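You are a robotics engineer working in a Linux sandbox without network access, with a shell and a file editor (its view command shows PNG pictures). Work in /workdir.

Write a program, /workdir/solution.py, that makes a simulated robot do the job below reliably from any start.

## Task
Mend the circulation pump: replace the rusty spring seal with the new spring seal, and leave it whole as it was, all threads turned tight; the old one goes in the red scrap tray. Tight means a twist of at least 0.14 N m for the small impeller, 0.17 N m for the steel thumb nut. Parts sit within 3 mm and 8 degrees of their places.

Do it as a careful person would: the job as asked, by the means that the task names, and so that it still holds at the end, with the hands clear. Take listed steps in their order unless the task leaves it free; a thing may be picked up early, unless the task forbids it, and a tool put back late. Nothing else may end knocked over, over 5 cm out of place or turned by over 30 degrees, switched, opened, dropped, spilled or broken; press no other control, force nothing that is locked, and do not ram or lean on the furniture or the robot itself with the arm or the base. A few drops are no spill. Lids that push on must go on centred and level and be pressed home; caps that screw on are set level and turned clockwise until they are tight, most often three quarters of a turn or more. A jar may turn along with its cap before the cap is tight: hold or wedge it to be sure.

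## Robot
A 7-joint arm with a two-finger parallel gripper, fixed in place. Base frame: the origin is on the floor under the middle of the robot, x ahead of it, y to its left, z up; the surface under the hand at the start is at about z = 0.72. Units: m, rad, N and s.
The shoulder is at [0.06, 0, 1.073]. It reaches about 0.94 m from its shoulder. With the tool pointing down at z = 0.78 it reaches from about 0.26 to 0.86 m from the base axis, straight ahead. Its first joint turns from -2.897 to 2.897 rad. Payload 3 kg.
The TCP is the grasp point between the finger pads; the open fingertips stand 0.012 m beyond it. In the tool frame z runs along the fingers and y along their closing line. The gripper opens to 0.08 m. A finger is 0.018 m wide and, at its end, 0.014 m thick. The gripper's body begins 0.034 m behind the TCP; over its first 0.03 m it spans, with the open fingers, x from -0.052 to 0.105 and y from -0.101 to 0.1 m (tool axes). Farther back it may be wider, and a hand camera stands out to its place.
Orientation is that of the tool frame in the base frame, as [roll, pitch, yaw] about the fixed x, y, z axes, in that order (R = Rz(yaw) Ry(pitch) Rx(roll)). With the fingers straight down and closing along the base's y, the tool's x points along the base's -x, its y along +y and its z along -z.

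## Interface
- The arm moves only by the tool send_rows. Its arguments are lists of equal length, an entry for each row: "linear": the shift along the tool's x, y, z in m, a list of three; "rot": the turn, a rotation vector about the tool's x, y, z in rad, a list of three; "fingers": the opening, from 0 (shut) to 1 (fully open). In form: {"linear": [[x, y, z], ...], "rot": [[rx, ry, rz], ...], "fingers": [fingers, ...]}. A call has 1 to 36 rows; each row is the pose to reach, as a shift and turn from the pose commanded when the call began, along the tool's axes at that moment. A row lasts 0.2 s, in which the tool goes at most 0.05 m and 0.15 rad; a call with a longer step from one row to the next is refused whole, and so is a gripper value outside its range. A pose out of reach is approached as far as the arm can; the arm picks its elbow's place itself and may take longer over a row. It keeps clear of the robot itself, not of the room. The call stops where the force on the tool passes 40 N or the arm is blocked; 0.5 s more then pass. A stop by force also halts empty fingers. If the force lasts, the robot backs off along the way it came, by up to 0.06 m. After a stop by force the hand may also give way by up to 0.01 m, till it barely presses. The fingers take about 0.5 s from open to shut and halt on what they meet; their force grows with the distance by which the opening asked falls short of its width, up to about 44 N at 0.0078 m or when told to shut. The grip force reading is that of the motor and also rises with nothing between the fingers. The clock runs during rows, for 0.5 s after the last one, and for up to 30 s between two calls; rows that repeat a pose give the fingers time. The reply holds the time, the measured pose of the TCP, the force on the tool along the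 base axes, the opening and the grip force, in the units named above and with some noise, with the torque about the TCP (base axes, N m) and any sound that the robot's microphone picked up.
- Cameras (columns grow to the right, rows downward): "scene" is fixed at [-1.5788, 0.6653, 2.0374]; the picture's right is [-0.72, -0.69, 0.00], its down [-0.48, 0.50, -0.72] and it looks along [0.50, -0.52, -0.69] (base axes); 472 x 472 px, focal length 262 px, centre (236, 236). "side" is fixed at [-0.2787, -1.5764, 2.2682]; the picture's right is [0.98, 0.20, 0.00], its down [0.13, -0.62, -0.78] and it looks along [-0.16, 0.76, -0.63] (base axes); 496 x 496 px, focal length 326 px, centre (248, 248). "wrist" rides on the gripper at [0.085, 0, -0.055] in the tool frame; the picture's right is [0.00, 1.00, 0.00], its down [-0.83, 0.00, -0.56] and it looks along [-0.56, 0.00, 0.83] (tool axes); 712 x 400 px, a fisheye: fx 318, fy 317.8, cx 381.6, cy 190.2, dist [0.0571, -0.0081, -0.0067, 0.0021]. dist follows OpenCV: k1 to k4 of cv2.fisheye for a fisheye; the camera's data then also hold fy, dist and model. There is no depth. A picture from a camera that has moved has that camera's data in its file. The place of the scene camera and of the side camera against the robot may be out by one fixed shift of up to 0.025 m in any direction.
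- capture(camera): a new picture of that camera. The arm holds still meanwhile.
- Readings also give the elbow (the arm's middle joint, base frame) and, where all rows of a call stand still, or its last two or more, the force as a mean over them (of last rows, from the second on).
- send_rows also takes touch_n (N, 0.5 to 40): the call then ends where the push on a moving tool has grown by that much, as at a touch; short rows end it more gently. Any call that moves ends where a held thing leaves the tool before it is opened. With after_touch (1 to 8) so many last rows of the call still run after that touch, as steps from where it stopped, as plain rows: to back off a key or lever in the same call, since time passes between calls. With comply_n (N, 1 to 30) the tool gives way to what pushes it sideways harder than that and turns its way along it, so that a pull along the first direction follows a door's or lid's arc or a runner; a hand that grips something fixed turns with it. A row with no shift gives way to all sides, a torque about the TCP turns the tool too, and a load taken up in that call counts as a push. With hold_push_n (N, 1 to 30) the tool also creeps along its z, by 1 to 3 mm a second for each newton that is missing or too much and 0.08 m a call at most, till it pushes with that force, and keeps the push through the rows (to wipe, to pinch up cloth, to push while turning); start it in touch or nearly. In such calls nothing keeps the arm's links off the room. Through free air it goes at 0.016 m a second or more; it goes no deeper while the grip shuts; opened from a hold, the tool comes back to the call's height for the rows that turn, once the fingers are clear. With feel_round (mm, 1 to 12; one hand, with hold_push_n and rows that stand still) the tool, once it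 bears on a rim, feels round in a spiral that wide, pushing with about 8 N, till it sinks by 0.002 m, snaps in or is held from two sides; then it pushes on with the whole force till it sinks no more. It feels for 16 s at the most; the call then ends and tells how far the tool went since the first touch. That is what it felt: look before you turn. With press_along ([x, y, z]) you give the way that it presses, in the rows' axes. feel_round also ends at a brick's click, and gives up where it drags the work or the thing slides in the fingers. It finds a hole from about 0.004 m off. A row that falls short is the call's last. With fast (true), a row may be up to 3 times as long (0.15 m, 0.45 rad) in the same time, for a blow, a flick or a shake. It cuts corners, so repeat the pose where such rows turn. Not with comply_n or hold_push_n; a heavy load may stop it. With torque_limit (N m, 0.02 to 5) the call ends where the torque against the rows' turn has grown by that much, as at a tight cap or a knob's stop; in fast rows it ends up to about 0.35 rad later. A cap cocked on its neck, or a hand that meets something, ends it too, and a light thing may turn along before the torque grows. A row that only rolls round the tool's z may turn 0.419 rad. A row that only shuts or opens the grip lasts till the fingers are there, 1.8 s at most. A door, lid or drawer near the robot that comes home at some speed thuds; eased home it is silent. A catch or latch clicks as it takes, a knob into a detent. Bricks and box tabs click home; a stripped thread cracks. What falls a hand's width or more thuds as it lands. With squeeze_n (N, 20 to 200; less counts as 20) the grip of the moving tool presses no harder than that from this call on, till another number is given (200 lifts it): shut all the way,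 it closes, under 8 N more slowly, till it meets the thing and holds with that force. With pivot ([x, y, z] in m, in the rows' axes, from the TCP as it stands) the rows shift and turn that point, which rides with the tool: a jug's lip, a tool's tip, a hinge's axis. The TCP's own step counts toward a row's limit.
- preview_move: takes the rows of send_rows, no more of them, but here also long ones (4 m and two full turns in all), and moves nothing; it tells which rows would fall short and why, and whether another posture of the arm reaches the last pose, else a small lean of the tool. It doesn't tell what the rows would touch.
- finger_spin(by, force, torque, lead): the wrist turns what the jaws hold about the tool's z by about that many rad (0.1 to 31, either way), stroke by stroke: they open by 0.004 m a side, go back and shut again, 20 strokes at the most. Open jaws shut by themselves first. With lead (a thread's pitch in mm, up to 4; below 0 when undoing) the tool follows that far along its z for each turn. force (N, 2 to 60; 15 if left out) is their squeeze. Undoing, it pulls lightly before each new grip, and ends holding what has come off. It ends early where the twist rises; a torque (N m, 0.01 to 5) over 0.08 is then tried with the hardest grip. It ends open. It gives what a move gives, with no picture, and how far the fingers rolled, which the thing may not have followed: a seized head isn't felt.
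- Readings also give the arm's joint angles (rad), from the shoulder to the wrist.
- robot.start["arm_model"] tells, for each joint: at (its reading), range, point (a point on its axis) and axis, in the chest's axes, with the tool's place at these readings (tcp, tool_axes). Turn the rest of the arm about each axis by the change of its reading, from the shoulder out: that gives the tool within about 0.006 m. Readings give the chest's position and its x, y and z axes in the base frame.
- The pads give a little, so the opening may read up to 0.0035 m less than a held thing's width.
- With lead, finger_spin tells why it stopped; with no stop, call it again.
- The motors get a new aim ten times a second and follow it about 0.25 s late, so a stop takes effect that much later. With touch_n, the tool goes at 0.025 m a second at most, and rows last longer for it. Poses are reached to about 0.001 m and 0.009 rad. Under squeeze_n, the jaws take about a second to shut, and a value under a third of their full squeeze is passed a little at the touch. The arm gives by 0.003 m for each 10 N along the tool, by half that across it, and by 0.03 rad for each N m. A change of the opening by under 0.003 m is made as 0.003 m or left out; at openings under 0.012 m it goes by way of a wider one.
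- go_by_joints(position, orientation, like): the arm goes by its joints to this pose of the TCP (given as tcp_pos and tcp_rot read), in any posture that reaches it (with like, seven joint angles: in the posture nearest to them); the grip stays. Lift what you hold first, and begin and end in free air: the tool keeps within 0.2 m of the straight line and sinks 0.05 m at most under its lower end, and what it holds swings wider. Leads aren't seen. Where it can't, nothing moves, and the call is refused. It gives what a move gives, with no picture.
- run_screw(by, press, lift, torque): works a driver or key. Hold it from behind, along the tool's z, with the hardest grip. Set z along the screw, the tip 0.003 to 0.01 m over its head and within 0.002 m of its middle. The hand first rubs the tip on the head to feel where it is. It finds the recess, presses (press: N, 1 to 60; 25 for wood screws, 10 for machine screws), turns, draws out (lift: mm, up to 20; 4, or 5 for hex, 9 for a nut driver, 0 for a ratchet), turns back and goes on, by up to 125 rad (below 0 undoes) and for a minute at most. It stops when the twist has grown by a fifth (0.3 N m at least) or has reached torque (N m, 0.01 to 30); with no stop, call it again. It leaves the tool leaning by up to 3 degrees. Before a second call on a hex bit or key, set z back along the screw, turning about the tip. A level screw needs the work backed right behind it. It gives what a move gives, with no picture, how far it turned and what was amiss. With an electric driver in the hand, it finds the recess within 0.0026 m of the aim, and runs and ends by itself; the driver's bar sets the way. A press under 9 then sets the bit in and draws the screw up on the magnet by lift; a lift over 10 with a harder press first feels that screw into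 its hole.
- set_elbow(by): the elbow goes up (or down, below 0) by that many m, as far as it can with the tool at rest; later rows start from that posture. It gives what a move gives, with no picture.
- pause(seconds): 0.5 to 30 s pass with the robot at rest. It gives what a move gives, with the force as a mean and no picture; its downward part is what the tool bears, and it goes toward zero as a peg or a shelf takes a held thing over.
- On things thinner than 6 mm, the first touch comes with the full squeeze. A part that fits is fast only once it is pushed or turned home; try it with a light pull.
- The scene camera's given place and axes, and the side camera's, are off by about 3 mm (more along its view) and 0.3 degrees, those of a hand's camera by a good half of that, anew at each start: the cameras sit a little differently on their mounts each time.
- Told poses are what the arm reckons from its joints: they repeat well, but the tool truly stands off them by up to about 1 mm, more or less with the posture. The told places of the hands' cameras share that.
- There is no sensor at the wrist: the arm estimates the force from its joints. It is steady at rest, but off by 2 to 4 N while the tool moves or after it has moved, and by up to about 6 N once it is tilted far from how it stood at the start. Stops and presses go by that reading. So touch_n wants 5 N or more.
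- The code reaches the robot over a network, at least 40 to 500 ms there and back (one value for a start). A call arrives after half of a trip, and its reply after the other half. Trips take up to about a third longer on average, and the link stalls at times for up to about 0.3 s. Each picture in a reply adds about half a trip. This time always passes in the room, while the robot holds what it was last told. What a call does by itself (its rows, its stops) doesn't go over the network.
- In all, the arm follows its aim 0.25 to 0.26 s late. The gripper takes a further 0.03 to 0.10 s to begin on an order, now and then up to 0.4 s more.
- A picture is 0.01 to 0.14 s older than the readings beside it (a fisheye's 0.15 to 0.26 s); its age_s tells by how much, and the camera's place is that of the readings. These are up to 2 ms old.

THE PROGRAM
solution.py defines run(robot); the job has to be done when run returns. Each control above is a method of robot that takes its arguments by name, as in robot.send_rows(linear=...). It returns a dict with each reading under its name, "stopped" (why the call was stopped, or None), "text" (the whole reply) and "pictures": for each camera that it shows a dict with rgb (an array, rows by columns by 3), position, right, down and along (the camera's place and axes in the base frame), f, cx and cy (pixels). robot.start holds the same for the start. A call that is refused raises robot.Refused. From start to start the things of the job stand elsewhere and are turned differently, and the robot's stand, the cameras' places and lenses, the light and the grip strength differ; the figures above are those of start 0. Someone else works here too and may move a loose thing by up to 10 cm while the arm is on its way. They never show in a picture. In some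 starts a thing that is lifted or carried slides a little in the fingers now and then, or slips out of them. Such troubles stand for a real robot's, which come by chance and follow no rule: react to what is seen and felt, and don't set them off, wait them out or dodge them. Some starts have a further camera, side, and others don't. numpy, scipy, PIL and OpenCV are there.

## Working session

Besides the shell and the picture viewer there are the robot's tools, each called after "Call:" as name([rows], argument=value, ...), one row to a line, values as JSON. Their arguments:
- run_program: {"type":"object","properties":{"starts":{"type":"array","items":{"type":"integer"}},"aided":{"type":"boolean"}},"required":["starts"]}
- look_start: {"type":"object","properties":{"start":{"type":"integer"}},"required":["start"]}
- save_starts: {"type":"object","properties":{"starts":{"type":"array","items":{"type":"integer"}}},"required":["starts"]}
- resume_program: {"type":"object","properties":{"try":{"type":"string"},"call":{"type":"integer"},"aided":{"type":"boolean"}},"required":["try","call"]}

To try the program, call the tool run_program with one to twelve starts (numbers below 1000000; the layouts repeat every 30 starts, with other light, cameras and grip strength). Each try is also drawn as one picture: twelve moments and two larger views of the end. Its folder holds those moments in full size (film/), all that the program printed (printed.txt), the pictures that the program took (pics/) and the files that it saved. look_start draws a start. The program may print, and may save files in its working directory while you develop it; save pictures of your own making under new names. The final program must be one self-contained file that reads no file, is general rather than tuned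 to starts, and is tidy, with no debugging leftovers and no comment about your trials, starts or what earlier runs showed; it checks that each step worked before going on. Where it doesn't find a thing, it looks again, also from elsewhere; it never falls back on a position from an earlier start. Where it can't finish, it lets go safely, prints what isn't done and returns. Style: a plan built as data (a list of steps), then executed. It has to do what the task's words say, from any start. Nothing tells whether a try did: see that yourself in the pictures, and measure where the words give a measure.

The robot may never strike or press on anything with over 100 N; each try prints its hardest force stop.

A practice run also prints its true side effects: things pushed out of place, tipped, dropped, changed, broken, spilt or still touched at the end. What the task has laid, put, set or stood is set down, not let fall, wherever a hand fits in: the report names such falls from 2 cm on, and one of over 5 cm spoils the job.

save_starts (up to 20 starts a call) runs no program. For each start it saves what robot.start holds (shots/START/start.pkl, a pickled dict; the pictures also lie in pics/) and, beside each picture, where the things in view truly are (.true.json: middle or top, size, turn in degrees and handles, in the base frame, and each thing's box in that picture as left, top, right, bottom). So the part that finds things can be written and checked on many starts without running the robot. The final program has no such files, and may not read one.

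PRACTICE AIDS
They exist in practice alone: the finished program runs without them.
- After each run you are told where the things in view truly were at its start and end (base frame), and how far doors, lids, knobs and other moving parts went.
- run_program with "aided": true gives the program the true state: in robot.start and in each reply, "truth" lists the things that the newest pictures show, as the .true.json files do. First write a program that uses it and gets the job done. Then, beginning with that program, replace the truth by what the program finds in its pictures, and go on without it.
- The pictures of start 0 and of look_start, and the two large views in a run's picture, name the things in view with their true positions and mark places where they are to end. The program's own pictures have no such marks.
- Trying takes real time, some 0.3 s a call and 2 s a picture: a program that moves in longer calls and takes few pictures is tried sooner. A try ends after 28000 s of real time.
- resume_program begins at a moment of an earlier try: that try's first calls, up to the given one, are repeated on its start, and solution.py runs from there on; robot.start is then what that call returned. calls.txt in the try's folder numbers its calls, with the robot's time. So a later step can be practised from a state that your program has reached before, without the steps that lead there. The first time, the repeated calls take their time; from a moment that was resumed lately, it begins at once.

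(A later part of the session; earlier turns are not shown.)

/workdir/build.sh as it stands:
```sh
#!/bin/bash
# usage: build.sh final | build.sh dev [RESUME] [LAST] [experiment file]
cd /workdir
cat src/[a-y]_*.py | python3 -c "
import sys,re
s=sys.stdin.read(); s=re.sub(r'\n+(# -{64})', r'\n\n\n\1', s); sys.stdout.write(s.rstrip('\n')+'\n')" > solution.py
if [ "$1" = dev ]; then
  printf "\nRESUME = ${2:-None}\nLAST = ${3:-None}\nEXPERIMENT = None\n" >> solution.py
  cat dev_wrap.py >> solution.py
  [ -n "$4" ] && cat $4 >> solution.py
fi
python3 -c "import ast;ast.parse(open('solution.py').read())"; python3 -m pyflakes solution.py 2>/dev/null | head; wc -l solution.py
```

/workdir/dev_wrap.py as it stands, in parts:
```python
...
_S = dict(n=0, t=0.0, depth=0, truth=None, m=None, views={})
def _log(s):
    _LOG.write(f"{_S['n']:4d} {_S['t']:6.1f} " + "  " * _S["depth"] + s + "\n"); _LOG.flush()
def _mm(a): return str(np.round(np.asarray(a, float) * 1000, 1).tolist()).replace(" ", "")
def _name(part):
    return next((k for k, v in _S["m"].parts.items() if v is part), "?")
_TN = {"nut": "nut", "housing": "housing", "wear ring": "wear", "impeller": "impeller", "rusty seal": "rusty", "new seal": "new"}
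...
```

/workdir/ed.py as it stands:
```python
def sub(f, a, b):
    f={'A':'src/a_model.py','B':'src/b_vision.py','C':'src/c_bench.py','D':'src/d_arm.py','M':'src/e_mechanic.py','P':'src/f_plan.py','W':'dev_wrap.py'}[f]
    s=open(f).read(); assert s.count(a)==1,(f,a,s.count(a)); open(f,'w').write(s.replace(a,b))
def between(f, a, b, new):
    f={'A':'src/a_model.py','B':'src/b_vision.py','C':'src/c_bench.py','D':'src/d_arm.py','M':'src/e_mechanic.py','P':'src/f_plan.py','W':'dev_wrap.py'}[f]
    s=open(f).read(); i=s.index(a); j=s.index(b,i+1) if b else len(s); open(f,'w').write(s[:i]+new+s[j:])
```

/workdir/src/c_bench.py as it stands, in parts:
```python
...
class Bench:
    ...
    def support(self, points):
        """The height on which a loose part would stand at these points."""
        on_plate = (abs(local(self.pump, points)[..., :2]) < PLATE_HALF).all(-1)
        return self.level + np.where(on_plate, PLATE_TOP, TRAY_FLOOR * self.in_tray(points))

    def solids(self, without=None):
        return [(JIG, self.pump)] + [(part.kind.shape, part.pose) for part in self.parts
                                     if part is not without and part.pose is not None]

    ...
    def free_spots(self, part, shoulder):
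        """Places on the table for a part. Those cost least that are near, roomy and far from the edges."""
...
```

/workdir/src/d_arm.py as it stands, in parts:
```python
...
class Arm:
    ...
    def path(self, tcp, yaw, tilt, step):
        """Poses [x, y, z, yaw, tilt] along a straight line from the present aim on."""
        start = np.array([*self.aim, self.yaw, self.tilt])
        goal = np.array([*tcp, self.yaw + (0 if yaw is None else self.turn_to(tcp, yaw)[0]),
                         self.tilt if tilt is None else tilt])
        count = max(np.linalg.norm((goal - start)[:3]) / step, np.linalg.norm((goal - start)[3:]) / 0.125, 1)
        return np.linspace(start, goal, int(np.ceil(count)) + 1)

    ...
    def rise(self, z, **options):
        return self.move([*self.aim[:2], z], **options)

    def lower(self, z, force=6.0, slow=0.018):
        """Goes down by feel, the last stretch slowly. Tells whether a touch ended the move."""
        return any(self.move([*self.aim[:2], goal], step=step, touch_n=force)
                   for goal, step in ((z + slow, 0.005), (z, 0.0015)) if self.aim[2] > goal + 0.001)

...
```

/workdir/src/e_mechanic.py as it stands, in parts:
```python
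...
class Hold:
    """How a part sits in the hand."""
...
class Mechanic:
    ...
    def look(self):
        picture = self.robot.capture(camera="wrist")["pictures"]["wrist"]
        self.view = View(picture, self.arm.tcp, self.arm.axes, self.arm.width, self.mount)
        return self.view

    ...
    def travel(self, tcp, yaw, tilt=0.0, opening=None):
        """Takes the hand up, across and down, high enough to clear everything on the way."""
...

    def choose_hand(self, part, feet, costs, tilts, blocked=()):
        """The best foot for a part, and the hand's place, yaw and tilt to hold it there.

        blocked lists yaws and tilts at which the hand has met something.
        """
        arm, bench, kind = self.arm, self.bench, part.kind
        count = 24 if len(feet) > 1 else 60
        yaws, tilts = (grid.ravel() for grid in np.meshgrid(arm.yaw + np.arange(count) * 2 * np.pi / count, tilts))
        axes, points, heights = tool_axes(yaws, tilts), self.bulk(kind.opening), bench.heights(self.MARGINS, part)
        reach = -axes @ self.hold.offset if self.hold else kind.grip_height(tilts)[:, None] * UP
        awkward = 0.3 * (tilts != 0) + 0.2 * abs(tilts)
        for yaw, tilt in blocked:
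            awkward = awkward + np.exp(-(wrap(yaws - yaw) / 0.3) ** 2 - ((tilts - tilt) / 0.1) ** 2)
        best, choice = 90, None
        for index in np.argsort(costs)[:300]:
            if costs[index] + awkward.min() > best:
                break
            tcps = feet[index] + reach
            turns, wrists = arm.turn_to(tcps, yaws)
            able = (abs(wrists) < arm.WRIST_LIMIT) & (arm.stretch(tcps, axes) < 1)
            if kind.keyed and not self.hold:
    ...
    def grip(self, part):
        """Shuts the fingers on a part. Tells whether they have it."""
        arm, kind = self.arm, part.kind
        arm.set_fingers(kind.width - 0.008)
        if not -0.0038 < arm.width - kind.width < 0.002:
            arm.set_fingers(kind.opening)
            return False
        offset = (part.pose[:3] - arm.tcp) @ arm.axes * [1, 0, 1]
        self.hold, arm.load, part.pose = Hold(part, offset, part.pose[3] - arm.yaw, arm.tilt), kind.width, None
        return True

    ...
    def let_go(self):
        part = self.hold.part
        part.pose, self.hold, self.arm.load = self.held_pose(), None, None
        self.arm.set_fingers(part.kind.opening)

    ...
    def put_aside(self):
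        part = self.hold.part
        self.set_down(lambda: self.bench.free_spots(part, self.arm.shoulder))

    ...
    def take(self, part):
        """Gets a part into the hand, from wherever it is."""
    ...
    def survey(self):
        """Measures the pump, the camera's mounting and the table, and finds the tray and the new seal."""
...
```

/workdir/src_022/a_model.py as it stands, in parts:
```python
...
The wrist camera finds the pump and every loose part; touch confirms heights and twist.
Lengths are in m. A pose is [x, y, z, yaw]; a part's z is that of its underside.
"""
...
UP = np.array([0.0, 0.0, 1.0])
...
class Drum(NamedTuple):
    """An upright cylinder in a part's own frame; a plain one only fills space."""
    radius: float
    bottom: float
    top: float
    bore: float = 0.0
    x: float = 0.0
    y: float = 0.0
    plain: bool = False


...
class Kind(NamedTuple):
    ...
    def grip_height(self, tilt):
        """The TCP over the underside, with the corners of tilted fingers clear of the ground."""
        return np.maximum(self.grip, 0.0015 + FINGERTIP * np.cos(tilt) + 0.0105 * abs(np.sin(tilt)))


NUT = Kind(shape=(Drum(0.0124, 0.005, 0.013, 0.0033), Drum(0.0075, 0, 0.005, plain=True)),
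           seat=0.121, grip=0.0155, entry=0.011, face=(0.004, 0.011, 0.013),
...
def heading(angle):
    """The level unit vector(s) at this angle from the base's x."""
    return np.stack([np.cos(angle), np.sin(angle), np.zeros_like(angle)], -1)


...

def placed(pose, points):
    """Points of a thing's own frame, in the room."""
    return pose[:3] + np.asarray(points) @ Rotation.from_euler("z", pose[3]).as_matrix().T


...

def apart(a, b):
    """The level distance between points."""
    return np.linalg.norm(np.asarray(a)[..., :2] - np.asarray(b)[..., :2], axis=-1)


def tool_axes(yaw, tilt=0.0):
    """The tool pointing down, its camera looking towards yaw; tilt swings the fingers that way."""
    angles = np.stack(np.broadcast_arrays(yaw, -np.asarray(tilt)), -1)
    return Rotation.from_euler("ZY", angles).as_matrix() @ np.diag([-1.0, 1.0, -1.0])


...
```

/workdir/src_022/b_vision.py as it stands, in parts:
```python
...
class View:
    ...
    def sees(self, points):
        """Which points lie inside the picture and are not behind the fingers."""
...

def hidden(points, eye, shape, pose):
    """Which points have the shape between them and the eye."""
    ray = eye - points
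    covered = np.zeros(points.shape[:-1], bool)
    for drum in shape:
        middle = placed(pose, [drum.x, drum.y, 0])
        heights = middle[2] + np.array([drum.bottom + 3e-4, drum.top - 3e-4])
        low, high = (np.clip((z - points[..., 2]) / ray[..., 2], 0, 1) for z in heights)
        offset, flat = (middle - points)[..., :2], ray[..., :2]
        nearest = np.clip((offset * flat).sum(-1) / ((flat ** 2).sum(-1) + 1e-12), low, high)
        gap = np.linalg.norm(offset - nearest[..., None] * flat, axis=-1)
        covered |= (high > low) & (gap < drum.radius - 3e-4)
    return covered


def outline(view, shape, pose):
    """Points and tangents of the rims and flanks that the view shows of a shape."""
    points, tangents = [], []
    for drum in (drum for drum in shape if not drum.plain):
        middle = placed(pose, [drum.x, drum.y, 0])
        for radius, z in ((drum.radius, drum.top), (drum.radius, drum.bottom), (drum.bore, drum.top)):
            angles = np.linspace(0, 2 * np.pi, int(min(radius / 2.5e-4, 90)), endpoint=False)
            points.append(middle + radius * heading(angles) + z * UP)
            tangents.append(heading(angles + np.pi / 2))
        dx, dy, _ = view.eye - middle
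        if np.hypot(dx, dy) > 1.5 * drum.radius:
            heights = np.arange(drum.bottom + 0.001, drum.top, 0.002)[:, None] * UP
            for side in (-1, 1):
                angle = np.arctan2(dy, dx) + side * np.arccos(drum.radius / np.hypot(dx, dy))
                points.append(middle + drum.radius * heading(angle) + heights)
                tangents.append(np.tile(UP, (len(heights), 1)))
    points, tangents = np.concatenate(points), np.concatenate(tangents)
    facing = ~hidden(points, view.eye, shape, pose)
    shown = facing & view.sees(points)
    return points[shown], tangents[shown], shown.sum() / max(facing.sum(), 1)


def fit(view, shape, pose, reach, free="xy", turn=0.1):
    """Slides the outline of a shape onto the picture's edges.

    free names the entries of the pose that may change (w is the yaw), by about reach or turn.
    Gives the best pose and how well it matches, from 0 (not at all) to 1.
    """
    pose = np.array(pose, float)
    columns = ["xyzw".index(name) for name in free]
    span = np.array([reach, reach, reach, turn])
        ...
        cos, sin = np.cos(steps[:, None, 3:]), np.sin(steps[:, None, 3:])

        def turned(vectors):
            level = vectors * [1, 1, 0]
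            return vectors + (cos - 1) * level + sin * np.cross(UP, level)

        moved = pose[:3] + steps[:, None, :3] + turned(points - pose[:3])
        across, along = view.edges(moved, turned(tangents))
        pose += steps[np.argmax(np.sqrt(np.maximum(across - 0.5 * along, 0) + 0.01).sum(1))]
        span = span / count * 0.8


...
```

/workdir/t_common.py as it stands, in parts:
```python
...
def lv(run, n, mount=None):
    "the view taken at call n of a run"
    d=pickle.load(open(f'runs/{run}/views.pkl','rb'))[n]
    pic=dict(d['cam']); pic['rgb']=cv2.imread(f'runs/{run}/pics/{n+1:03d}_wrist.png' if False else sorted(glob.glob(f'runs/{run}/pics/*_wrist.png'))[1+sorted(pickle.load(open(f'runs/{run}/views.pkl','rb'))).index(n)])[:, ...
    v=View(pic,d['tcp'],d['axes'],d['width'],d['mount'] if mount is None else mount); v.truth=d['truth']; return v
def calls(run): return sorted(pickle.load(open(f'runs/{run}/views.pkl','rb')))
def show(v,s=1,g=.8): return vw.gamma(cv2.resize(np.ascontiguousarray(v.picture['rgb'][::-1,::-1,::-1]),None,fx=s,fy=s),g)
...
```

Call:
run_program(starts=[60,61,62,63,64,65,66,67,68,69,70,71], aided=true)

```text
start 60: the program ran to its end; ended at 401 s after 201 calls; force stops 0; side effects: we impeller on the floor; we housing on the floor; we seal worn was dropped, not set down; picture: runs/024_start60/film.png
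truly, at the start (base frame, m): new spring seal middle [0.347, 0.446, 0.728], turned 7.0 degrees; small pump housing middle [0.553, 0.241, 0.828], turned -45.0 degrees; steel thumb nut middle [0.596, 0.285, 0.847], turned -45.0 degrees; steel thumb nut middle [0.498, 0.254, 0.847], turned -45.0 degrees; steel thumb nut middle [0.565, 0.187, 0.847], turned -45.0 degrees; red scrap tray top [0.265, 0.503, 0.724], turned 45.0 degrees; red scrap tray middle [0.265, 0.503, 0.735], turned 45.0 degrees; pump leaflet middle [0.631, 0.465, 0.853], turned -49.0 degrees
truly, at the end (base frame, m): new spring seal middle [0.488, 0.308, 0.732], turned 51.0 degrees; wear ring middle [0.446, 0.397, 0.724], turned -45.0 degrees; small pump housing middle [0.731, -0.47, 0.04], turned -136.0 degrees; steel thumb nut middle [0.376, 0.389, 0.726], turned 108.0 degrees; steel thumb nut middle [0.431, 0.344, 0.726], turned 51.0 degrees; steel thumb nut middle [0.608, 0.116, 0.726], turned 130.0 degrees; rusty spring seal middle [0.497, 0.359, 0.728], turned -137.0 degrees; red scrap tray top [0.265, 0.503, 0.724], turned 45.0 degrees; pump leaflet middle [0.631, 0.465, 0.853], turned -49.0 degrees; red scrap tray middle [0.265, 0.503, 0.735], turned 45.0 degrees
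left nut from [6, 137, 143] -> ([-17, 158, 5], 'tilt', 180)
right nut from [-52, -128, 126] -> ([-53, -128, 5], 'tilt', 0)
rear nut from [8, 220, 119] -> ([-24, 229, 5], 'tilt', 180)
housing from [11, -35, 142] -> ([-382, -629, -681], 'tilt', 0)
wear ring from [32, 184, 107] -> ([31, 185, 3], 'tilt', 0)
impeller from [13, -56, 138] -> ([-30, -533, -705], 'tilt', 0)
rusty seal from [-7, 130, 109] -> ([40, 122, 7], 'tilt', 180)
new seal from [-1, 41, 142] -> ([-2, 92, 11], 'tilt', 90)

start 61: the program ran to its end; ended at 462 s after 202 calls; force stops 0; side effects: we seal worn was dropped, not set down; picture: runs/024_start61/film.png
truly, at the start (base frame, m): new spring seal middle [0.299, 0.527, 0.728], turned 41.0 degrees; small pump housing middle [0.517, 0.418, 0.828], turned -45.0 degrees; steel thumb nut middle [0.561, 0.462, 0.847], turned -45.0 degrees; steel thumb nut middle [0.463, 0.431, 0.847], turned -45.0 degrees; steel thumb nut middle [0.53, 0.363, 0.847], turned -45.0 degrees; red scrap tray top [0.205, 0.721, 0.724], turned -45.0 degrees
truly, at the end (base frame, m): new spring seal middle [0.397, 0.545, 0.728], turned 40.0 degrees; wear ring middle [0.386, 0.479, 0.724], turned -75.0 degrees; small pump housing middle [0.382, 0.664, 0.767], turned -141.0 degrees; small impeller middle [0.565, 0.285, 0.736], turned 94.0 degrees; steel thumb nut middle [0.557, 0.533, 0.726], turned 151.0 degrees; steel thumb nut middle [0.37, 0.582, 0.726], turned -19.0 degrees; steel thumb nut middle [0.43, 0.53, 0.726], turned 174.0 degrees; rusty spring seal middle [0.437, 0.501, 0.728], turned -33.0 degrees; red scrap tray top [0.205, 0.721, 0.724], turned -45.0 degrees; pump leaflet middle [0.617, 0.67, 0.853], turned -44.0 degrees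; red scrap tray middle [0.205, 0.721, 0.735], turned -45.0 degrees
left nut from [-33, 47, 158] -> ([-33, 47, 133], 'tilt', 0)
right nut from [-33, -47, 158] -> ([-33, -48, 133], 'tilt', 0)
rear nut from [44, 21, 158] -> ([106, 53, 6], 'tilt', 180)
housing from [28, 68, 150] -> ([74, 270, 47], 'tilt', 90)
wear ring from [-52, 136, 91] -> ([-53, 136, 4], 'tilt', 0)
rusty seal from [-2, 85, 150] -> ([-2, 115, 8], 'tilt', 0)
new seal from [0, 174, 35] -> ([1, 175, 8], 'tilt', 0)

start 62: the program ran to its end; ended at 101 s after 47 calls; force stops 0; side effects: none; picture: runs/024_start62/film.png
truly, at the start (base frame, m): new spring seal middle [0.537, 0.525, 0.728], turned 135.0 degrees; small pump housing middle [0.623, 0.453, 0.828], turned -45.0 degrees; steel thumb nut middle [0.667, 0.497, 0.847], turned -45.0 degrees; steel thumb nut middle [0.569, 0.466, 0.847], turned -45.0 degrees; steel thumb nut middle [0.636, 0.399, 0.847], turned -45.0 degrees; red scrap tray top [0.353, 0.661, 0.724], turned -159.0 degrees
truly, at the end (base frame, m): new spring seal middle [0.537, 0.525, 0.728], turned 135.0 degrees; small pump housing middle [0.623, 0.453, 0.828], turned -45.0 degrees; small impeller middle [0.626, 0.456, 0.823], turned -45.0 degrees; steel thumb nut middle [0.667, 0.497, 0.847], turned -45.0 degrees; steel thumb nut middle [0.569, 0.466, 0.853], turned 141.0 degrees; steel thumb nut middle [0.636, 0.399, 0.847], turned -45.0 degrees; red scrap tray top [0.353, 0.661, 0.724], turned -159.0 degrees; pump leaflet middle [0.722, 0.702, 0.853], turned -45.0 degrees; red scrap tray middle [0.353, 0.661, 0.735], turned -159.0 degrees
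File "solution.py", line 1435, in _ex
    m.take(part)
    ~~~~~~^^^^^^
  File "solution.py", line 1021, in take
    self.take_off(part)
    ~~~~~~~~~~~~~^^^^^^
  File "solution.py", line 1371, in g
    try: r = f(self, *a, **k)
             ~^^^^^^^^^^^^^^^
  File "solution.py", line 1156, in take_off
    if arm.rise(part.home[2] + kind.grip + kind.entry + 0.008, step=0.004, touch_n=30):
       ~~~~~~~~^^^^^^^^^^^^^^^^^^^^^^^^^^^^^^^^^^^^^^^^^^^^^^^^^^^^^^^^^^^^^^^^^^^^^^^
  File "solution.py", line 722, in rise
    return self.move([*self.aim[:2], z], **options)
           ~~~~~~~~~^^^^^^^^^^^^^^^^^^^^^^^^^^^^^^^
  File "solution.py", line 698, in move
    if self.send(np.c_[(poses[:, :3] - self.aim) @ self.aim_axes, turns, openings], **options):
       ~~~~~~~~~^^^^^^^^^^^^^^^^^^^^^^^^^^^^^^^^^^^^^^^^^^^^^^^^^^^^^^^^^^^^^^^^^^^^^^^^^^^^^^
  File "solution.py", line 674, in send
    raise Slipped("the part has left the fingers")
<run_path>.Slipped: the part has left the fingers

During handling of the above exception, another exception occurred:

Traceback (most recent call last):
  File "solution.py", line 1414, in run
    if EXPERIMENT: return EXPERIMENT(m)
                          ~~~~~~~~~~^^^
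  File "solution.py", line 1441, in _ex
    print(name, "from", np.round(_S["drop"] * 1000).astype(int).tolist(), "->", t and (np.round(local(m.bench.pump, t["centre"]) * 1000).astype(int).tolist(), "tilt", t["tilt"]))
                                 ~~^^^^^^^^
KeyError: 'drop'

start 63: the program ran to its end; ended at 207 s after 83 calls; force stops 0; side effects: none; picture: runs/024_start63/film.png
truly, at the start (base frame, m): new spring seal middle [0.538, 0.588, 0.728], turned -74.0 degrees; small pump housing middle [0.588, 0.418, 0.828], turned -45.0 degrees; steel thumb nut middle [0.631, 0.462, 0.847], turned -45.0 degrees; steel thumb nut middle [0.533, 0.431, 0.847], turned -45.0 degrees; steel thumb nut middle [0.601, 0.364, 0.847], turned -45.0 degrees; red scrap tray top [0.317, 0.677, 0.724], turned -77.0 degrees
truly, at the end (base frame, m): new spring seal middle [0.538, 0.588, 0.728], turned -74.0 degrees; small pump housing middle [0.588, 0.418, 0.828], turned -45.0 degrees; small impeller middle [0.59, 0.421, 0.823], turned -45.0 degrees; steel thumb nut middle [0.631, 0.462, 0.847], turned -45.0 degrees; steel thumb nut middle [0.466, 0.488, 0.726], turned -120.0 degrees; steel thumb nut middle [0.548, 0.423, 0.848], turned 130.0 degrees; red scrap tray top [0.317, 0.677, 0.724], turned -77.0 degrees; pump leaflet middle [0.668, 0.69, 0.853], turned -36.0 degrees; red scrap tray middle [0.317, 0.677, 0.735], turned -77.0 degrees
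left nut from [-46, 114, 142] -> ([-40, 134, 6], 'tilt', 0)
right nut from [-28, 34, 158] -> ([-28, 30, 128], 'tilt', 0)

start 64: the program ran to its end; ended at 196 s after 88 calls; force stops 0; side effects: none; picture: runs/024_start64/film.png
truly, at the start (base frame, m): new spring seal middle [0.423, 0.546, 0.728], turned -180.0 degrees; small pump housing middle [0.588, 0.418, 0.828], turned -45.0 degrees; steel thumb nut middle [0.632, 0.462, 0.847], turned -45.0 degrees; steel thumb nut middle [0.533, 0.431, 0.847], turned -45.0 degrees; steel thumb nut middle [0.601, 0.363, 0.847], turned -45.0 degrees; red scrap tray top [0.452, 0.67, 0.724], turned -8.0 degrees
truly, at the end (base frame, m): new spring seal middle [0.423, 0.546, 0.728], turned -180.0 degrees; small pump housing middle [0.588, 0.418, 0.828], turned -45.0 degrees; small impeller middle [0.591, 0.421, 0.823], turned -45.0 degrees; steel thumb nut middle [0.632, 0.462, 0.847], turned -45.0 degrees; steel thumb nut middle [0.449, 0.489, 0.726], turned 102.0 degrees; steel thumb nut middle [0.568, 0.398, 0.854], turned 114.0 degrees; red scrap tray top [0.452, 0.67, 0.724], turned -8.0 degrees; red scrap tray middle [0.452, 0.67, 0.735], turned -8.0 degrees; pump leaflet middle [0.637, 0.761, 0.853], turned -45.0 degrees
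right nut from [-22, 8, 158] -> ([-32, -1, 134], 'tilt', 90)

start 65: the program ran to its end; ended at 373 s after 167 calls; force stops 0; side effects: we nut2 on the floor; picture: runs/024_start65/film.png
truly, at the start (base frame, m): new spring seal middle [0.513, 0.387, 0.728], turned -92.0 degrees; small pump housing middle [0.623, 0.241, 0.828], turned -45.0 degrees; steel thumb nut middle [0.667, 0.285, 0.847], turned -45.0 degrees; steel thumb nut middle [0.569, 0.254, 0.847], turned -45.0 degrees; red scrap tray top [0.409, 0.496, 0.724], turned 94.0 degrees; red scrap tray middle [0.409, 0.496, 0.735], turned 94.0 degrees
truly, at the end (base frame, m): new spring seal middle [0.513, 0.387, 0.728], turned -92.0 degrees; wear ring middle [0.567, 0.462, 0.724], turned 75.0 degrees; small pump housing middle [0.684, 0.095, 0.76], turned -30.0 degrees; small impeller middle [0.626, 0.244, 0.827], turned -177.0 degrees; steel thumb nut middle [0.715, 0.149, 0.779], turned 155.0 degrees; steel thumb nut middle [0.513, 0.291, 0.726], turned 142.0 degrees; red scrap tray top [0.409, 0.496, 0.724], turned 94.0 degrees; red scrap tray middle [0.409, 0.496, 0.735], turned 94.0 degrees; pump leaflet middle [0.641, 0.608, 0.853], turned -47.0 degrees
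left nut from [-43, 92, 142] -> ([-46, 113, 6], 'tilt', 0)
right nut from [-41, 45, 158] -> None
rear nut from [58, 0, 142] -> ([59, 0, 133], 'tilt', 0)
housing from [-52, -128, 150] -> ([-64, -147, 40], 'tilt', 0)
wear ring from [20, 34, 152] -> ([113, 195, 4], 'tilt', 180)
impeller from [0, 0, 138] -> ([1, 0, 107], 'tilt', 0)

start 66: the program ran to its end; ended at 190 s after 84 calls; force stops 0; side effects: none; picture: runs/024_start66/film.png
truly, at the start (base frame, m): new spring seal middle [0.338, 0.415, 0.728], turned 102.0 degrees; small pump housing middle [0.553, 0.312, 0.828], turned -45.0 degrees; small impeller middle [0.555, 0.315, 0.823], turned -45.0 degrees; steel thumb nut middle [0.596, 0.356, 0.847], turned -45.0 degrees; steel thumb nut middle [0.498, 0.325, 0.847], turned -45.0 degrees; steel thumb nut middle [0.565, 0.257, 0.847], turned -45.0 degrees; red scrap tray top [0.468, 0.492, 0.724], turned 118.0 degrees; red scrap tray middle [0.468, 0.492, 0.735], turned 118.0 degrees
truly, at the end (base frame, m): new spring seal middle [0.338, 0.415, 0.728], turned 102.0 degrees; small pump housing middle [0.553, 0.312, 0.828], turned -45.0 degrees; small impeller middle [0.555, 0.315, 0.823], turned -45.0 degrees; steel thumb nut middle [0.596, 0.356, 0.847], turned -45.0 degrees; steel thumb nut middle [0.423, 0.391, 0.726], turned 139.0 degrees; steel thumb nut middle [0.512, 0.319, 0.848], turned 144.0 degrees; red scrap tray top [0.468, 0.492, 0.724], turned 118.0 degrees; red scrap tray middle [0.468, 0.492, 0.735], turned 118.0 degrees; pump leaflet middle [0.631, 0.631, 0.853], turned -46.0 degrees
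left nut from [-40, 148, 125] -> ([-39, 148, 6], 'tilt', 0)
right nut from [-28, 38, 158] -> ([-27, 34, 128], 'tilt', 0)

start 67: the program ran to its end; ended at 431 s after 192 calls; force stops 0; side effects: we seal worn was dropped, not set down; picture: runs/024_start67/film.png
truly, at the start (base frame, m): new spring seal middle [0.623, 0.509, 0.728], turned -28.0 degrees; small pump housing middle [0.623, 0.312, 0.828], turned -45.0 degrees; steel thumb nut middle [0.667, 0.356, 0.847], turned -45.0 degrees; steel thumb nut middle [0.569, 0.325, 0.847], turned -45.0 degrees; steel thumb nut middle [0.636, 0.258, 0.847], turned -45.0 degrees; red scrap tray top [0.482, 0.412, 0.724], turned -15.0 degrees
truly, at the end (base frame, m): new spring seal middle [0.626, 0.522, 0.728], turned -34.0 degrees; wear ring middle [0.575, 0.377, 0.729], turned -48.0 degrees; small pump housing middle [0.428, 0.565, 0.76], turned -36.0 degrees; small impeller middle [0.441, 0.408, 0.744], turned -101.0 degrees; steel thumb nut middle [0.609, 0.479, 0.733], turned 64.0 degrees; steel thumb nut middle [0.557, 0.404, 0.726], turned 156.0 degrees; steel thumb nut middle [0.687, 0.375, 0.726], turned 38.0 degrees; rusty spring seal middle [0.498, 0.395, 0.732], turned -61.0 degrees; red scrap tray top [0.476, 0.414, 0.724], turned -16.0 degrees; red scrap tray middle [0.476, 0.414, 0.735], turned -16.0 degrees; pump leaflet middle [0.684, 0.644, 0.853], turned -43.0 degrees
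left nut from [2, 97, 142] -> ([14, 111, 6], 'tilt', 0)
right nut from [-33, -47, 158] -> ([-33, -47, 133], 'tilt', 0)
rear nut from [57, 103, 142] -> ([64, 116, 13], 'tilt', 90)
housing from [13, 90, 150] -> ([82, 119, 40], 'tilt', 0)
wear ring from [-18, 89, 144] -> ([8, 80, 9], 'tilt', 16)
impeller from [-8, 40, 138] -> ([-65, 197, 24], 'tilt', 155)
rusty seal from [-19, 102, 142] -> ([-33, 147, 12], 'tilt', 0)
new seal from [59, 236, 86] -> ([147, 146, 8], 'tilt', 0)

start 68: the program ran to its end; ended at 191 s after 81 calls; force stops 0; side effects: none; picture: runs/024_start68/film.png
truly, at the start (base frame, m): new spring seal middle [0.518, 0.608, 0.728], turned 128.0 degrees; small pump housing middle [0.588, 0.418, 0.828], turned -45.0 degrees; steel thumb nut middle [0.632, 0.462, 0.847], turned -45.0 degrees; steel thumb nut middle [0.533, 0.431, 0.847], turned -45.0 degrees; steel thumb nut middle [0.601, 0.363, 0.847], turned -45.0 degrees; red scrap tray top [0.412, 0.527, 0.724], turned 101.0 degrees
truly, at the end (base frame, m): new spring seal middle [0.518, 0.608, 0.728], turned 128.0 degrees; small pump housing middle [0.588, 0.418, 0.828], turned -45.0 degrees; small impeller middle [0.591, 0.421, 0.823], turned -45.0 degrees; steel thumb nut middle [0.632, 0.462, 0.847], turned -45.0 degrees; steel thumb nut middle [0.533, 0.431, 0.853], turned 133.0 degrees; steel thumb nut middle [0.58, 0.386, 0.848], turned 119.0 degrees; red scrap tray top [0.412, 0.527, 0.724], turned 101.0 degrees; red scrap tray middle [0.412, 0.527, 0.735], turned 101.0 degrees; pump leaflet middle [0.663, 0.692, 0.853], turned -35.0 degrees
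left nut from [-33, 47, 158] -> ([-33, 47, 132], 'tilt', 0)
right nut from [-33, -25, 158] -> ([-32, -18, 127], 'tilt', 0)

start 69: the program ran to its end; ended at 302 s after 135 calls; force stops 0; side effects: none; picture: runs/024_start69/film.png
truly, at the start (base frame, m): new spring seal middle [0.502, 0.605, 0.728], turned 160.0 degrees; small pump housing middle [0.588, 0.418, 0.828], turned -45.0 degrees; steel thumb nut middle [0.631, 0.462, 0.847], turned -45.0 degrees; steel thumb nut middle [0.533, 0.431, 0.847], turned -45.0 degrees; steel thumb nut middle [0.601, 0.364, 0.847], turned -45.0 degrees; red scrap tray top [0.391, 0.675, 0.724], turned 88.0 degrees; red scrap tray middle [0.391, 0.675, 0.735], turned 88.0 degrees
truly, at the end (base frame, m): new spring seal middle [0.502, 0.605, 0.728], turned 160.0 degrees; wear ring middle [0.591, 0.421, 0.832], turned -45.0 degrees; small pump housing middle [0.604, 0.356, 0.809], turned -11.0 degrees; small impeller middle [0.59, 0.421, 0.823], turned -45.0 degrees; steel thumb nut middle [0.513, 0.515, 0.726], turned 171.0 degrees; steel thumb nut middle [0.456, 0.497, 0.726], turned 101.0 degrees; steel thumb nut middle [0.442, 0.547, 0.726], turned 123.0 degrees; red scrap tray top [0.391, 0.675, 0.724], turned 88.0 degrees; red scrap tray middle [0.391, 0.675, 0.735], turned 88.0 degrees; pump leaflet middle [0.571, 0.796, 0.853], turned -45.0 degrees
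left nut from [-40, 148, 60] -> ([-41, 148, 6], 'tilt', 0)
right nut from [-19, 165, 158] -> ([-15, 193, 6], 'tilt', 0)
rear nut from [25, 85, 142] -> ([12, 121, 6], 'tilt', 0)
housing from [-18, -43, 142] -> ([-33, -58, 89], 'tilt', 71)
wear ring something is in the way of the fingers

start 70: the program ran to its end; ended at 396 s after 168 calls; force stops 0; side effects: none; picture: runs/024_start70/film.png
truly, at the start (base frame, m): new spring seal middle [0.367, 0.522, 0.728], turned 87.0 degrees; small pump housing middle [0.482, 0.383, 0.828], turned -45.0 degrees; small impeller middle [0.484, 0.385, 0.823], turned -45.0 degrees; steel thumb nut middle [0.525, 0.426, 0.847], turned -45.0 degrees; steel thumb nut middle [0.427, 0.395, 0.847], turned -45.0 degrees; steel thumb nut middle [0.494, 0.328, 0.847], turned -45.0 degrees; red scrap tray top [0.261, 0.668, 0.724], turned -170.0 degrees
truly, at the end (base frame, m): new spring seal middle [0.367, 0.522, 0.728], turned 87.0 degrees; wear ring middle [0.392, 0.443, 0.724], turned -45.0 degrees; small pump housing middle [0.654, 0.29, 0.76], turned 177.0 degrees; small impeller middle [0.484, 0.385, 0.827], turned 177.0 degrees; steel thumb nut middle [0.426, 0.52, 0.726], turned 159.0 degrees; steel thumb nut middle [0.508, 0.53, 0.733], turned 102.0 degrees; steel thumb nut middle [0.344, 0.453, 0.726], turned 138.0 degrees; red scrap tray top [0.261, 0.668, 0.724], turned -170.0 degrees; pump leaflet middle [0.522, 0.715, 0.853], turned -51.0 degrees; red scrap tray middle [0.261, 0.668, 0.735], turned -170.0 degrees
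left nut from [-33, 47, 158] -> ([-33, 47, 133], 'tilt', 0)
right nut from [-52, 148, 126] -> ([-51, 147, 6], 'tilt', 0)
rear nut from [56, 136, 87] -> ([55, 136, 6], 'tilt', 0)
housing from [34, -64, 150] -> ([52, -188, 40], 'tilt', 0)
wear ring from [-21, 88, 153] -> ([-24, 106, 4], 'tilt', 0)
impeller from [0, 0, 146] -> ([0, 0, 107], 'tilt', 0)

start 71: the program ran to its end; ended at 198 s after 82 calls; force stops 0; side effects: none; picture: runs/024_start71/film.png
truly, at the start (base frame, m): new spring seal middle [0.368, 0.42, 0.728], turned -12.0 degrees; small pump housing middle [0.553, 0.383, 0.828], turned -45.0 degrees; steel thumb nut middle [0.596, 0.426, 0.847], turned -45.0 degrees; steel thumb nut middle [0.498, 0.395, 0.847], turned -45.0 degrees; steel thumb nut middle [0.565, 0.328, 0.847], turned -45.0 degrees; red scrap tray top [0.393, 0.615, 0.724], turned -40.0 degrees
truly, at the end (base frame, m): new spring seal middle [0.368, 0.42, 0.728], turned -12.0 degrees; small pump housing middle [0.553, 0.383, 0.828], turned -45.0 degrees; small impeller middle [0.555, 0.385, 0.823], turned -45.0 degrees; steel thumb nut middle [0.596, 0.426, 0.847], turned -45.0 degrees; steel thumb nut middle [0.436, 0.465, 0.726], turned 118.0 degrees; steel thumb nut middle [0.552, 0.389, 0.844], turned -178.0 degrees; red scrap tray top [0.393, 0.615, 0.724], turned -40.0 degrees; red scrap tray middle [0.393, 0.615, 0.735], turned -40.0 degrees; pump leaflet middle [0.618, 0.701, 0.853], turned -45.0 degrees
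left nut from [-29, 128, 142] -> ([-28, 141, 6], 'tilt', 0)
right nut from [-18, -6, 158] -> ([0, 5, 124], 'tilt', 57)
```

```bash
cd /workdir && cat > t18.py <<'E'
from t_common import *
run='024_start60'
c=calls(run); print(c[-12:])
v=lv(run,c[-1]); print([(t['name'],t.get('tilt'),t.get('yaw'),t.get('size'),t.get('centre')) for t in v.truth])
cv2.imwrite('v/a.png',show(v,2))
E
python3 t18.py
```

```text
[11, 49, 86, 124, 136, 150, 175, 177, 188, 191, 196, 201]
[('new spring seal', 90, 51.0, [0.023, 0.023, 0.016], [0.488, 0.308, 0.732]), ('wear ring', 0, -45.0, [0.039, 0.039, 0.008], [0.446, 0.397, 0.724]), ('small pump housing', 0, -136.0, [0.113, 0.141, 0.08], [0.731, -0.47, 0.04]), ('steel thumb nut', 180, 108.0, [0.025, 0.025, 0.013], [0.376, 0.389, 0.726]), ('steel thumb nut', 180, 51.0, [0.025, 0.025, 0.013], [0.431, 0.344, 0.726]), ('steel thumb nut', 0, 130.0, [0.025, 0.025, 0.013], [0.608, 0.116, 0.726]), ('rusty spring seal', 180, -137.0, [0.023, 0.023, 0.016], [0.497, 0.359, 0.728]), ('red scrap tray', None, 45.0, [0.11, 0.09], None), ('pump leaflet', 0, -49.0, [0.42, 0.193, 0.265], [0.631, 0.465, 0.853]), ('red scrap tray', 0, 45.0, [0.12, 0.1, 0.03], [0.265, 0.503, 0.735])]
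```

View /workdir/v/a.png

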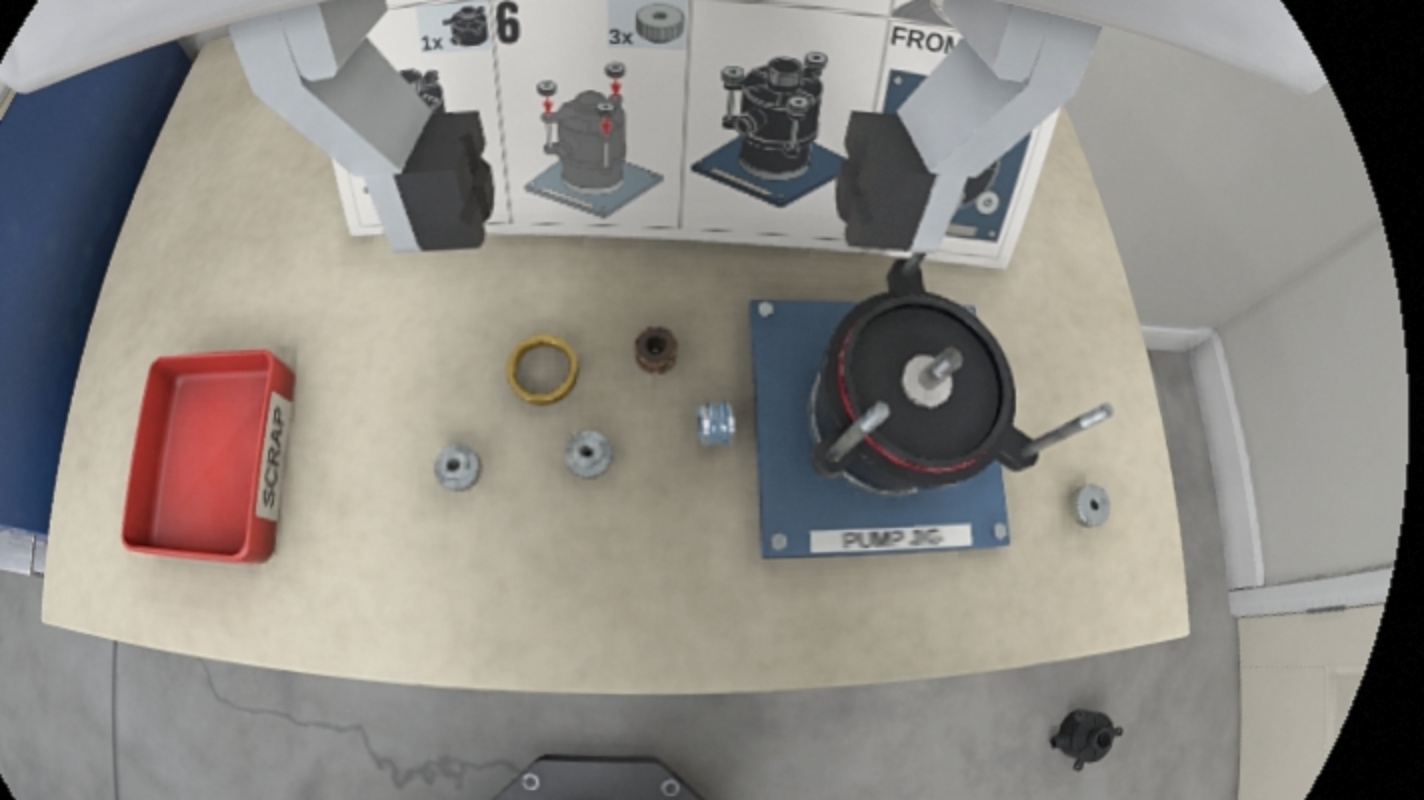

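```bash
cd /workdir && cp -r src src_023 && cat > /tmp/e.py <<'E'
import sys; sys.path.insert(0,'/workdir')
from ed import *
sub('A','''Lengths are in m. A pose is [x, y, z, yaw]; a part's z is that of its underside.''',
'''Lengths are in m. A pose is [x, y, z, yaw] of a part's underside; a tipped part has a pitch too.''')
sub('A','''    """An upright cylinder in a part's own frame; a plain one only fills space."""''','''    """An upright cylinder in a part's own frame; a plain one shows no edges while the part stands."""''')
sub('A','Drum(0.0075, 0, 0.005, plain=True)','Drum(0.0075, 0, 0.005, 0.0033, plain=True)')
between('A','def placed(pose','def apart(','''def tipped(pose):
    return len(pose) > 4


def axes_of(pose):
    return Rotation.from_euler("ZY", [pose[3], pose[4] if tipped(pose) else 0]).as_matrix()


def placed(pose, points):
    """Points of a thing's own frame, in the room."""
    return pose[:3] + np.asarray(points) @ axes_of(pose).T


def local(pose, points):
    """Points of the room, in a thing's own frame."""
    return (np.asarray(points) - pose[:3]) @ axes_of(pose)


''')
between('B','def hidden(points','def fit(','''def hidden(points, eye, shape, pose):
    """Which points have the shape between them and the eye."""
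    points = local(pose, points)
    ray = local(pose, eye) - points
    covered = np.zeros(points.shape[:-1], bool)
    for drum in shape:
        ends = [np.clip((z - points[..., 2]) / ray[..., 2], 0, 1) for z in (drum.bottom + 3e-4, drum.top - 3e-4)]
        low, high = np.minimum(*ends), np.maximum(*ends)
        offset, flat = [drum.x, drum.y] - points[..., :2], ray[..., :2]
        nearest = np.clip((offset * flat).sum(-1) / ((flat ** 2).sum(-1) + 1e-12), low, high)
        gap = np.linalg.norm(offset - nearest[..., None] * flat, axis=-1)
        covered |= (high > low) & (gap < drum.radius - 3e-4)
    return covered


def outline(view, shape, pose):
    """Points and tangents of the rims and flanks that the view shows of a shape."""
    points, tangents, eye = [], [], local(pose, view.eye)
    for drum in (drum for drum in shape if tipped(pose) or not drum.plain):
        middle = np.array([drum.x, drum.y, 0])
        near_end = drum.top if eye[2] > drum.bottom else drum.bottom
        for radius, z in ((drum.radius, drum.top), (drum.radius, drum.bottom), (drum.bore, near_end)):
            angles = np.linspace(0, 2 * np.pi, int(min(radius / 2.5e-4, 90)), endpoint=False)
            points.append(middle + radius * heading(angles) + z * UP)
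            tangents.append(heading(angles + np.pi / 2))
        dx, dy, _ = eye - middle
        if np.hypot(dx, dy) > 1.5 * drum.radius:
            heights = np.arange(drum.bottom + 0.001, drum.top, 0.002)[:, None] * UP
            for side in (-1, 1):
                angle = np.arctan2(dy, dx) + side * np.arccos(drum.radius / np.hypot(dx, dy))
                points.append(middle + drum.radius * heading(angle) + heights)
                tangents.append(np.tile(UP, (len(heights), 1)))
    points, tangents = placed(pose, np.concatenate(points)), np.concatenate(tangents) @ axes_of(pose).T
    facing = ~hidden(points, view.eye, shape, pose)
    shown = facing & view.sees(points)
    return points[shown], tangents[shown], shown.sum() / max(facing.sum(), 1)


''')
sub('B','        pose += steps[np.argmax','        pose[:4] += steps[np.argmax')
sub('M','''    def choose_hand(self, part, feet, costs, tilts, blocked=()):''','''    def turning_tilts(self, pose, yaws, tilts):
        """The tilts to which the hand goes on from these, to turn a tipped part towards upright."""
        least, most = self.TILTS.min(), self.TILTS.max()
        if pose[4] > 2:
            return np.where(tilts > (least + most) / 2, least, most)
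        return np.where(np.cos(yaws - pose[3]) > 0, most, least)

    def choose_hand(self, part, feet, costs, tilts, blocked=()):''')
sub('M','''        for yaw, tilt in blocked:
            awkward''','''        if not self.hold and tipped(part.pose):
            askew = abs(np.sin(part.pose[4]) * np.sin(yaws - part.pose[3])) > 0.06
            awkward = 99 * askew + 2 * (np.pi / 2 - abs(self.turning_tilts(part.pose, yaws, tilts) - tilts)) ** 2
        for yaw, tilt in blocked:
            awkward''')
sub('M','''        offset = (part.pose[:3] - arm.tcp) @ arm.axes * [1, 0, 1]
        self.hold, arm.load, part.pose = Hold(part, offset, part.pose[3] - arm.yaw, arm.tilt), kind.width, None
''','''        offset, tilt = (part.pose[:3] - arm.tcp) @ arm.axes * [1, 0, 1], arm.tilt
        if tipped(part.pose):
            tilt = float(self.turning_tilts(part.pose, arm.yaw, tilt))
            offset = -kind.grip_height(tilt) * UP @ tool_axes(0, tilt)
        self.hold, arm.load, part.pose = Hold(part, offset, part.pose[3] - arm.yaw, tilt), kind.width, None
''')
sub('C','''    def solids(self, without=None):''','''    def foot(self, part):
        """The point of the ground over which a loose part is gripped."""
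        top = placed(part.pose, part.kind.height * UP)
        return np.array([*top[:2], self.support(top)]) if tipped(part.pose) else part.pose[:3]

    def solids(self, without=None):''')
E
python3 /tmp/e.py
cat > ex13.py <<'E'
def _ex(m):
    m.survey(); arm, bench = m.arm, m.bench
    def truth(part, near):
        key = next(v for k, v in _TN.items() if k in _name(part))
        return min((t for t in _S["truth"] if key in t["name"] and "centre" in t), key=lambda t: apart(t["centre"], near))
    for name, ways in (("new seal", (1, -1, 1, -1)), ("left nut", (-1, 1, -1, 1))):
        part = m.parts[name]; kind = part.kind
        m.take(part); m.put_aside()
        for count, way in enumerate(ways):
            t1 = m.TILTS.min() if way > 0 else m.TILTS.max(); t2 = m.TILTS.min() + m.TILTS.max() - t1
            first = not tipped(part.pose)
            foot, tcp, yaw, tilt = m.choose_hand(part, [bench.foot(part)], [0.0], [t1] if first else m.TILTS)
            m.travel(tcp + m.HOVER * UP, yaw, tilt, kind.opening); m.look()
            _log(f"SHOT {name} {part.pose.round(4).tolist()}")
            arm.lower(tcp[2], slow=0.008); pose = part.pose; miss = arm.tcp[2] - tcp[2]
            ok = m.grip(part); m.look()
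            if not ok: print(name, "no grip", arm.width); break
            if first: m.hold.tilt = t2; m.hold.offset = -kind.grip_height(t2) * UP @ tool_axes(0, t2)
            axis = arm.axes.T @ axes_of(pose)[:, 2]; w = arm.width
            feet, costs = bench.free_spots(part, arm.shoulder)
            foot, tcp, yaw, tilt2 = m.choose_hand(part, feet, costs, [m.hold.tilt])
            m.travel(tcp + m.HOVER * UP, yaw, tilt2); arm.lower(tcp[2] - 0.005); miss2 = arm.tcp[2] - tcp[2]
            axis = arm.axes @ axis; m.let_go(); arm.rise(tcp[2] + m.HOVER); m.look(); t = truth(part, foot)
            print(name, "tilts", round(np.degrees(tilt)), round(np.degrees(tilt2)), "miss", _mm([miss, miss2, w]), "axis z", round(axis[2], 2), "->", t["tilt"], _mm(np.array(t["centre"]) - foot))
            c = np.array(t["centre"]); psi = np.arctan2(axis[1], axis[0])
            if t["tilt"] > 150: part.pose = np.array([*c[:2], bench.level + kind.height, 0, np.pi])
            elif t["tilt"] > 60: part.pose = np.array([*(c - kind.height / 2 * heading(psi))[:2], bench.level + kind.width / 2, psi, np.pi / 2])
            else: part.pose = np.array([*c[:2], bench.level, 0])
            _log(f"SHOT {name} {part.pose.round(4).tolist()}")
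            for turn in (0.3, 1.5, -1.1):
                try:
                    foot = bench.foot(part); y = bench.pump[3] + turn
                    m.travel(foot + (0.0755 if turn > 0 else 0.22) * UP, y, 0.0 if turn > 0 else -0.3); m.look(); _log(f"SHOT {name} {part.pose.round(4).tolist()}")
                except Setback as e: print(e)
EXPERIMENT = _ex
E
./build.sh dev None None ex13.py
```

```text
1484 solution.py
```

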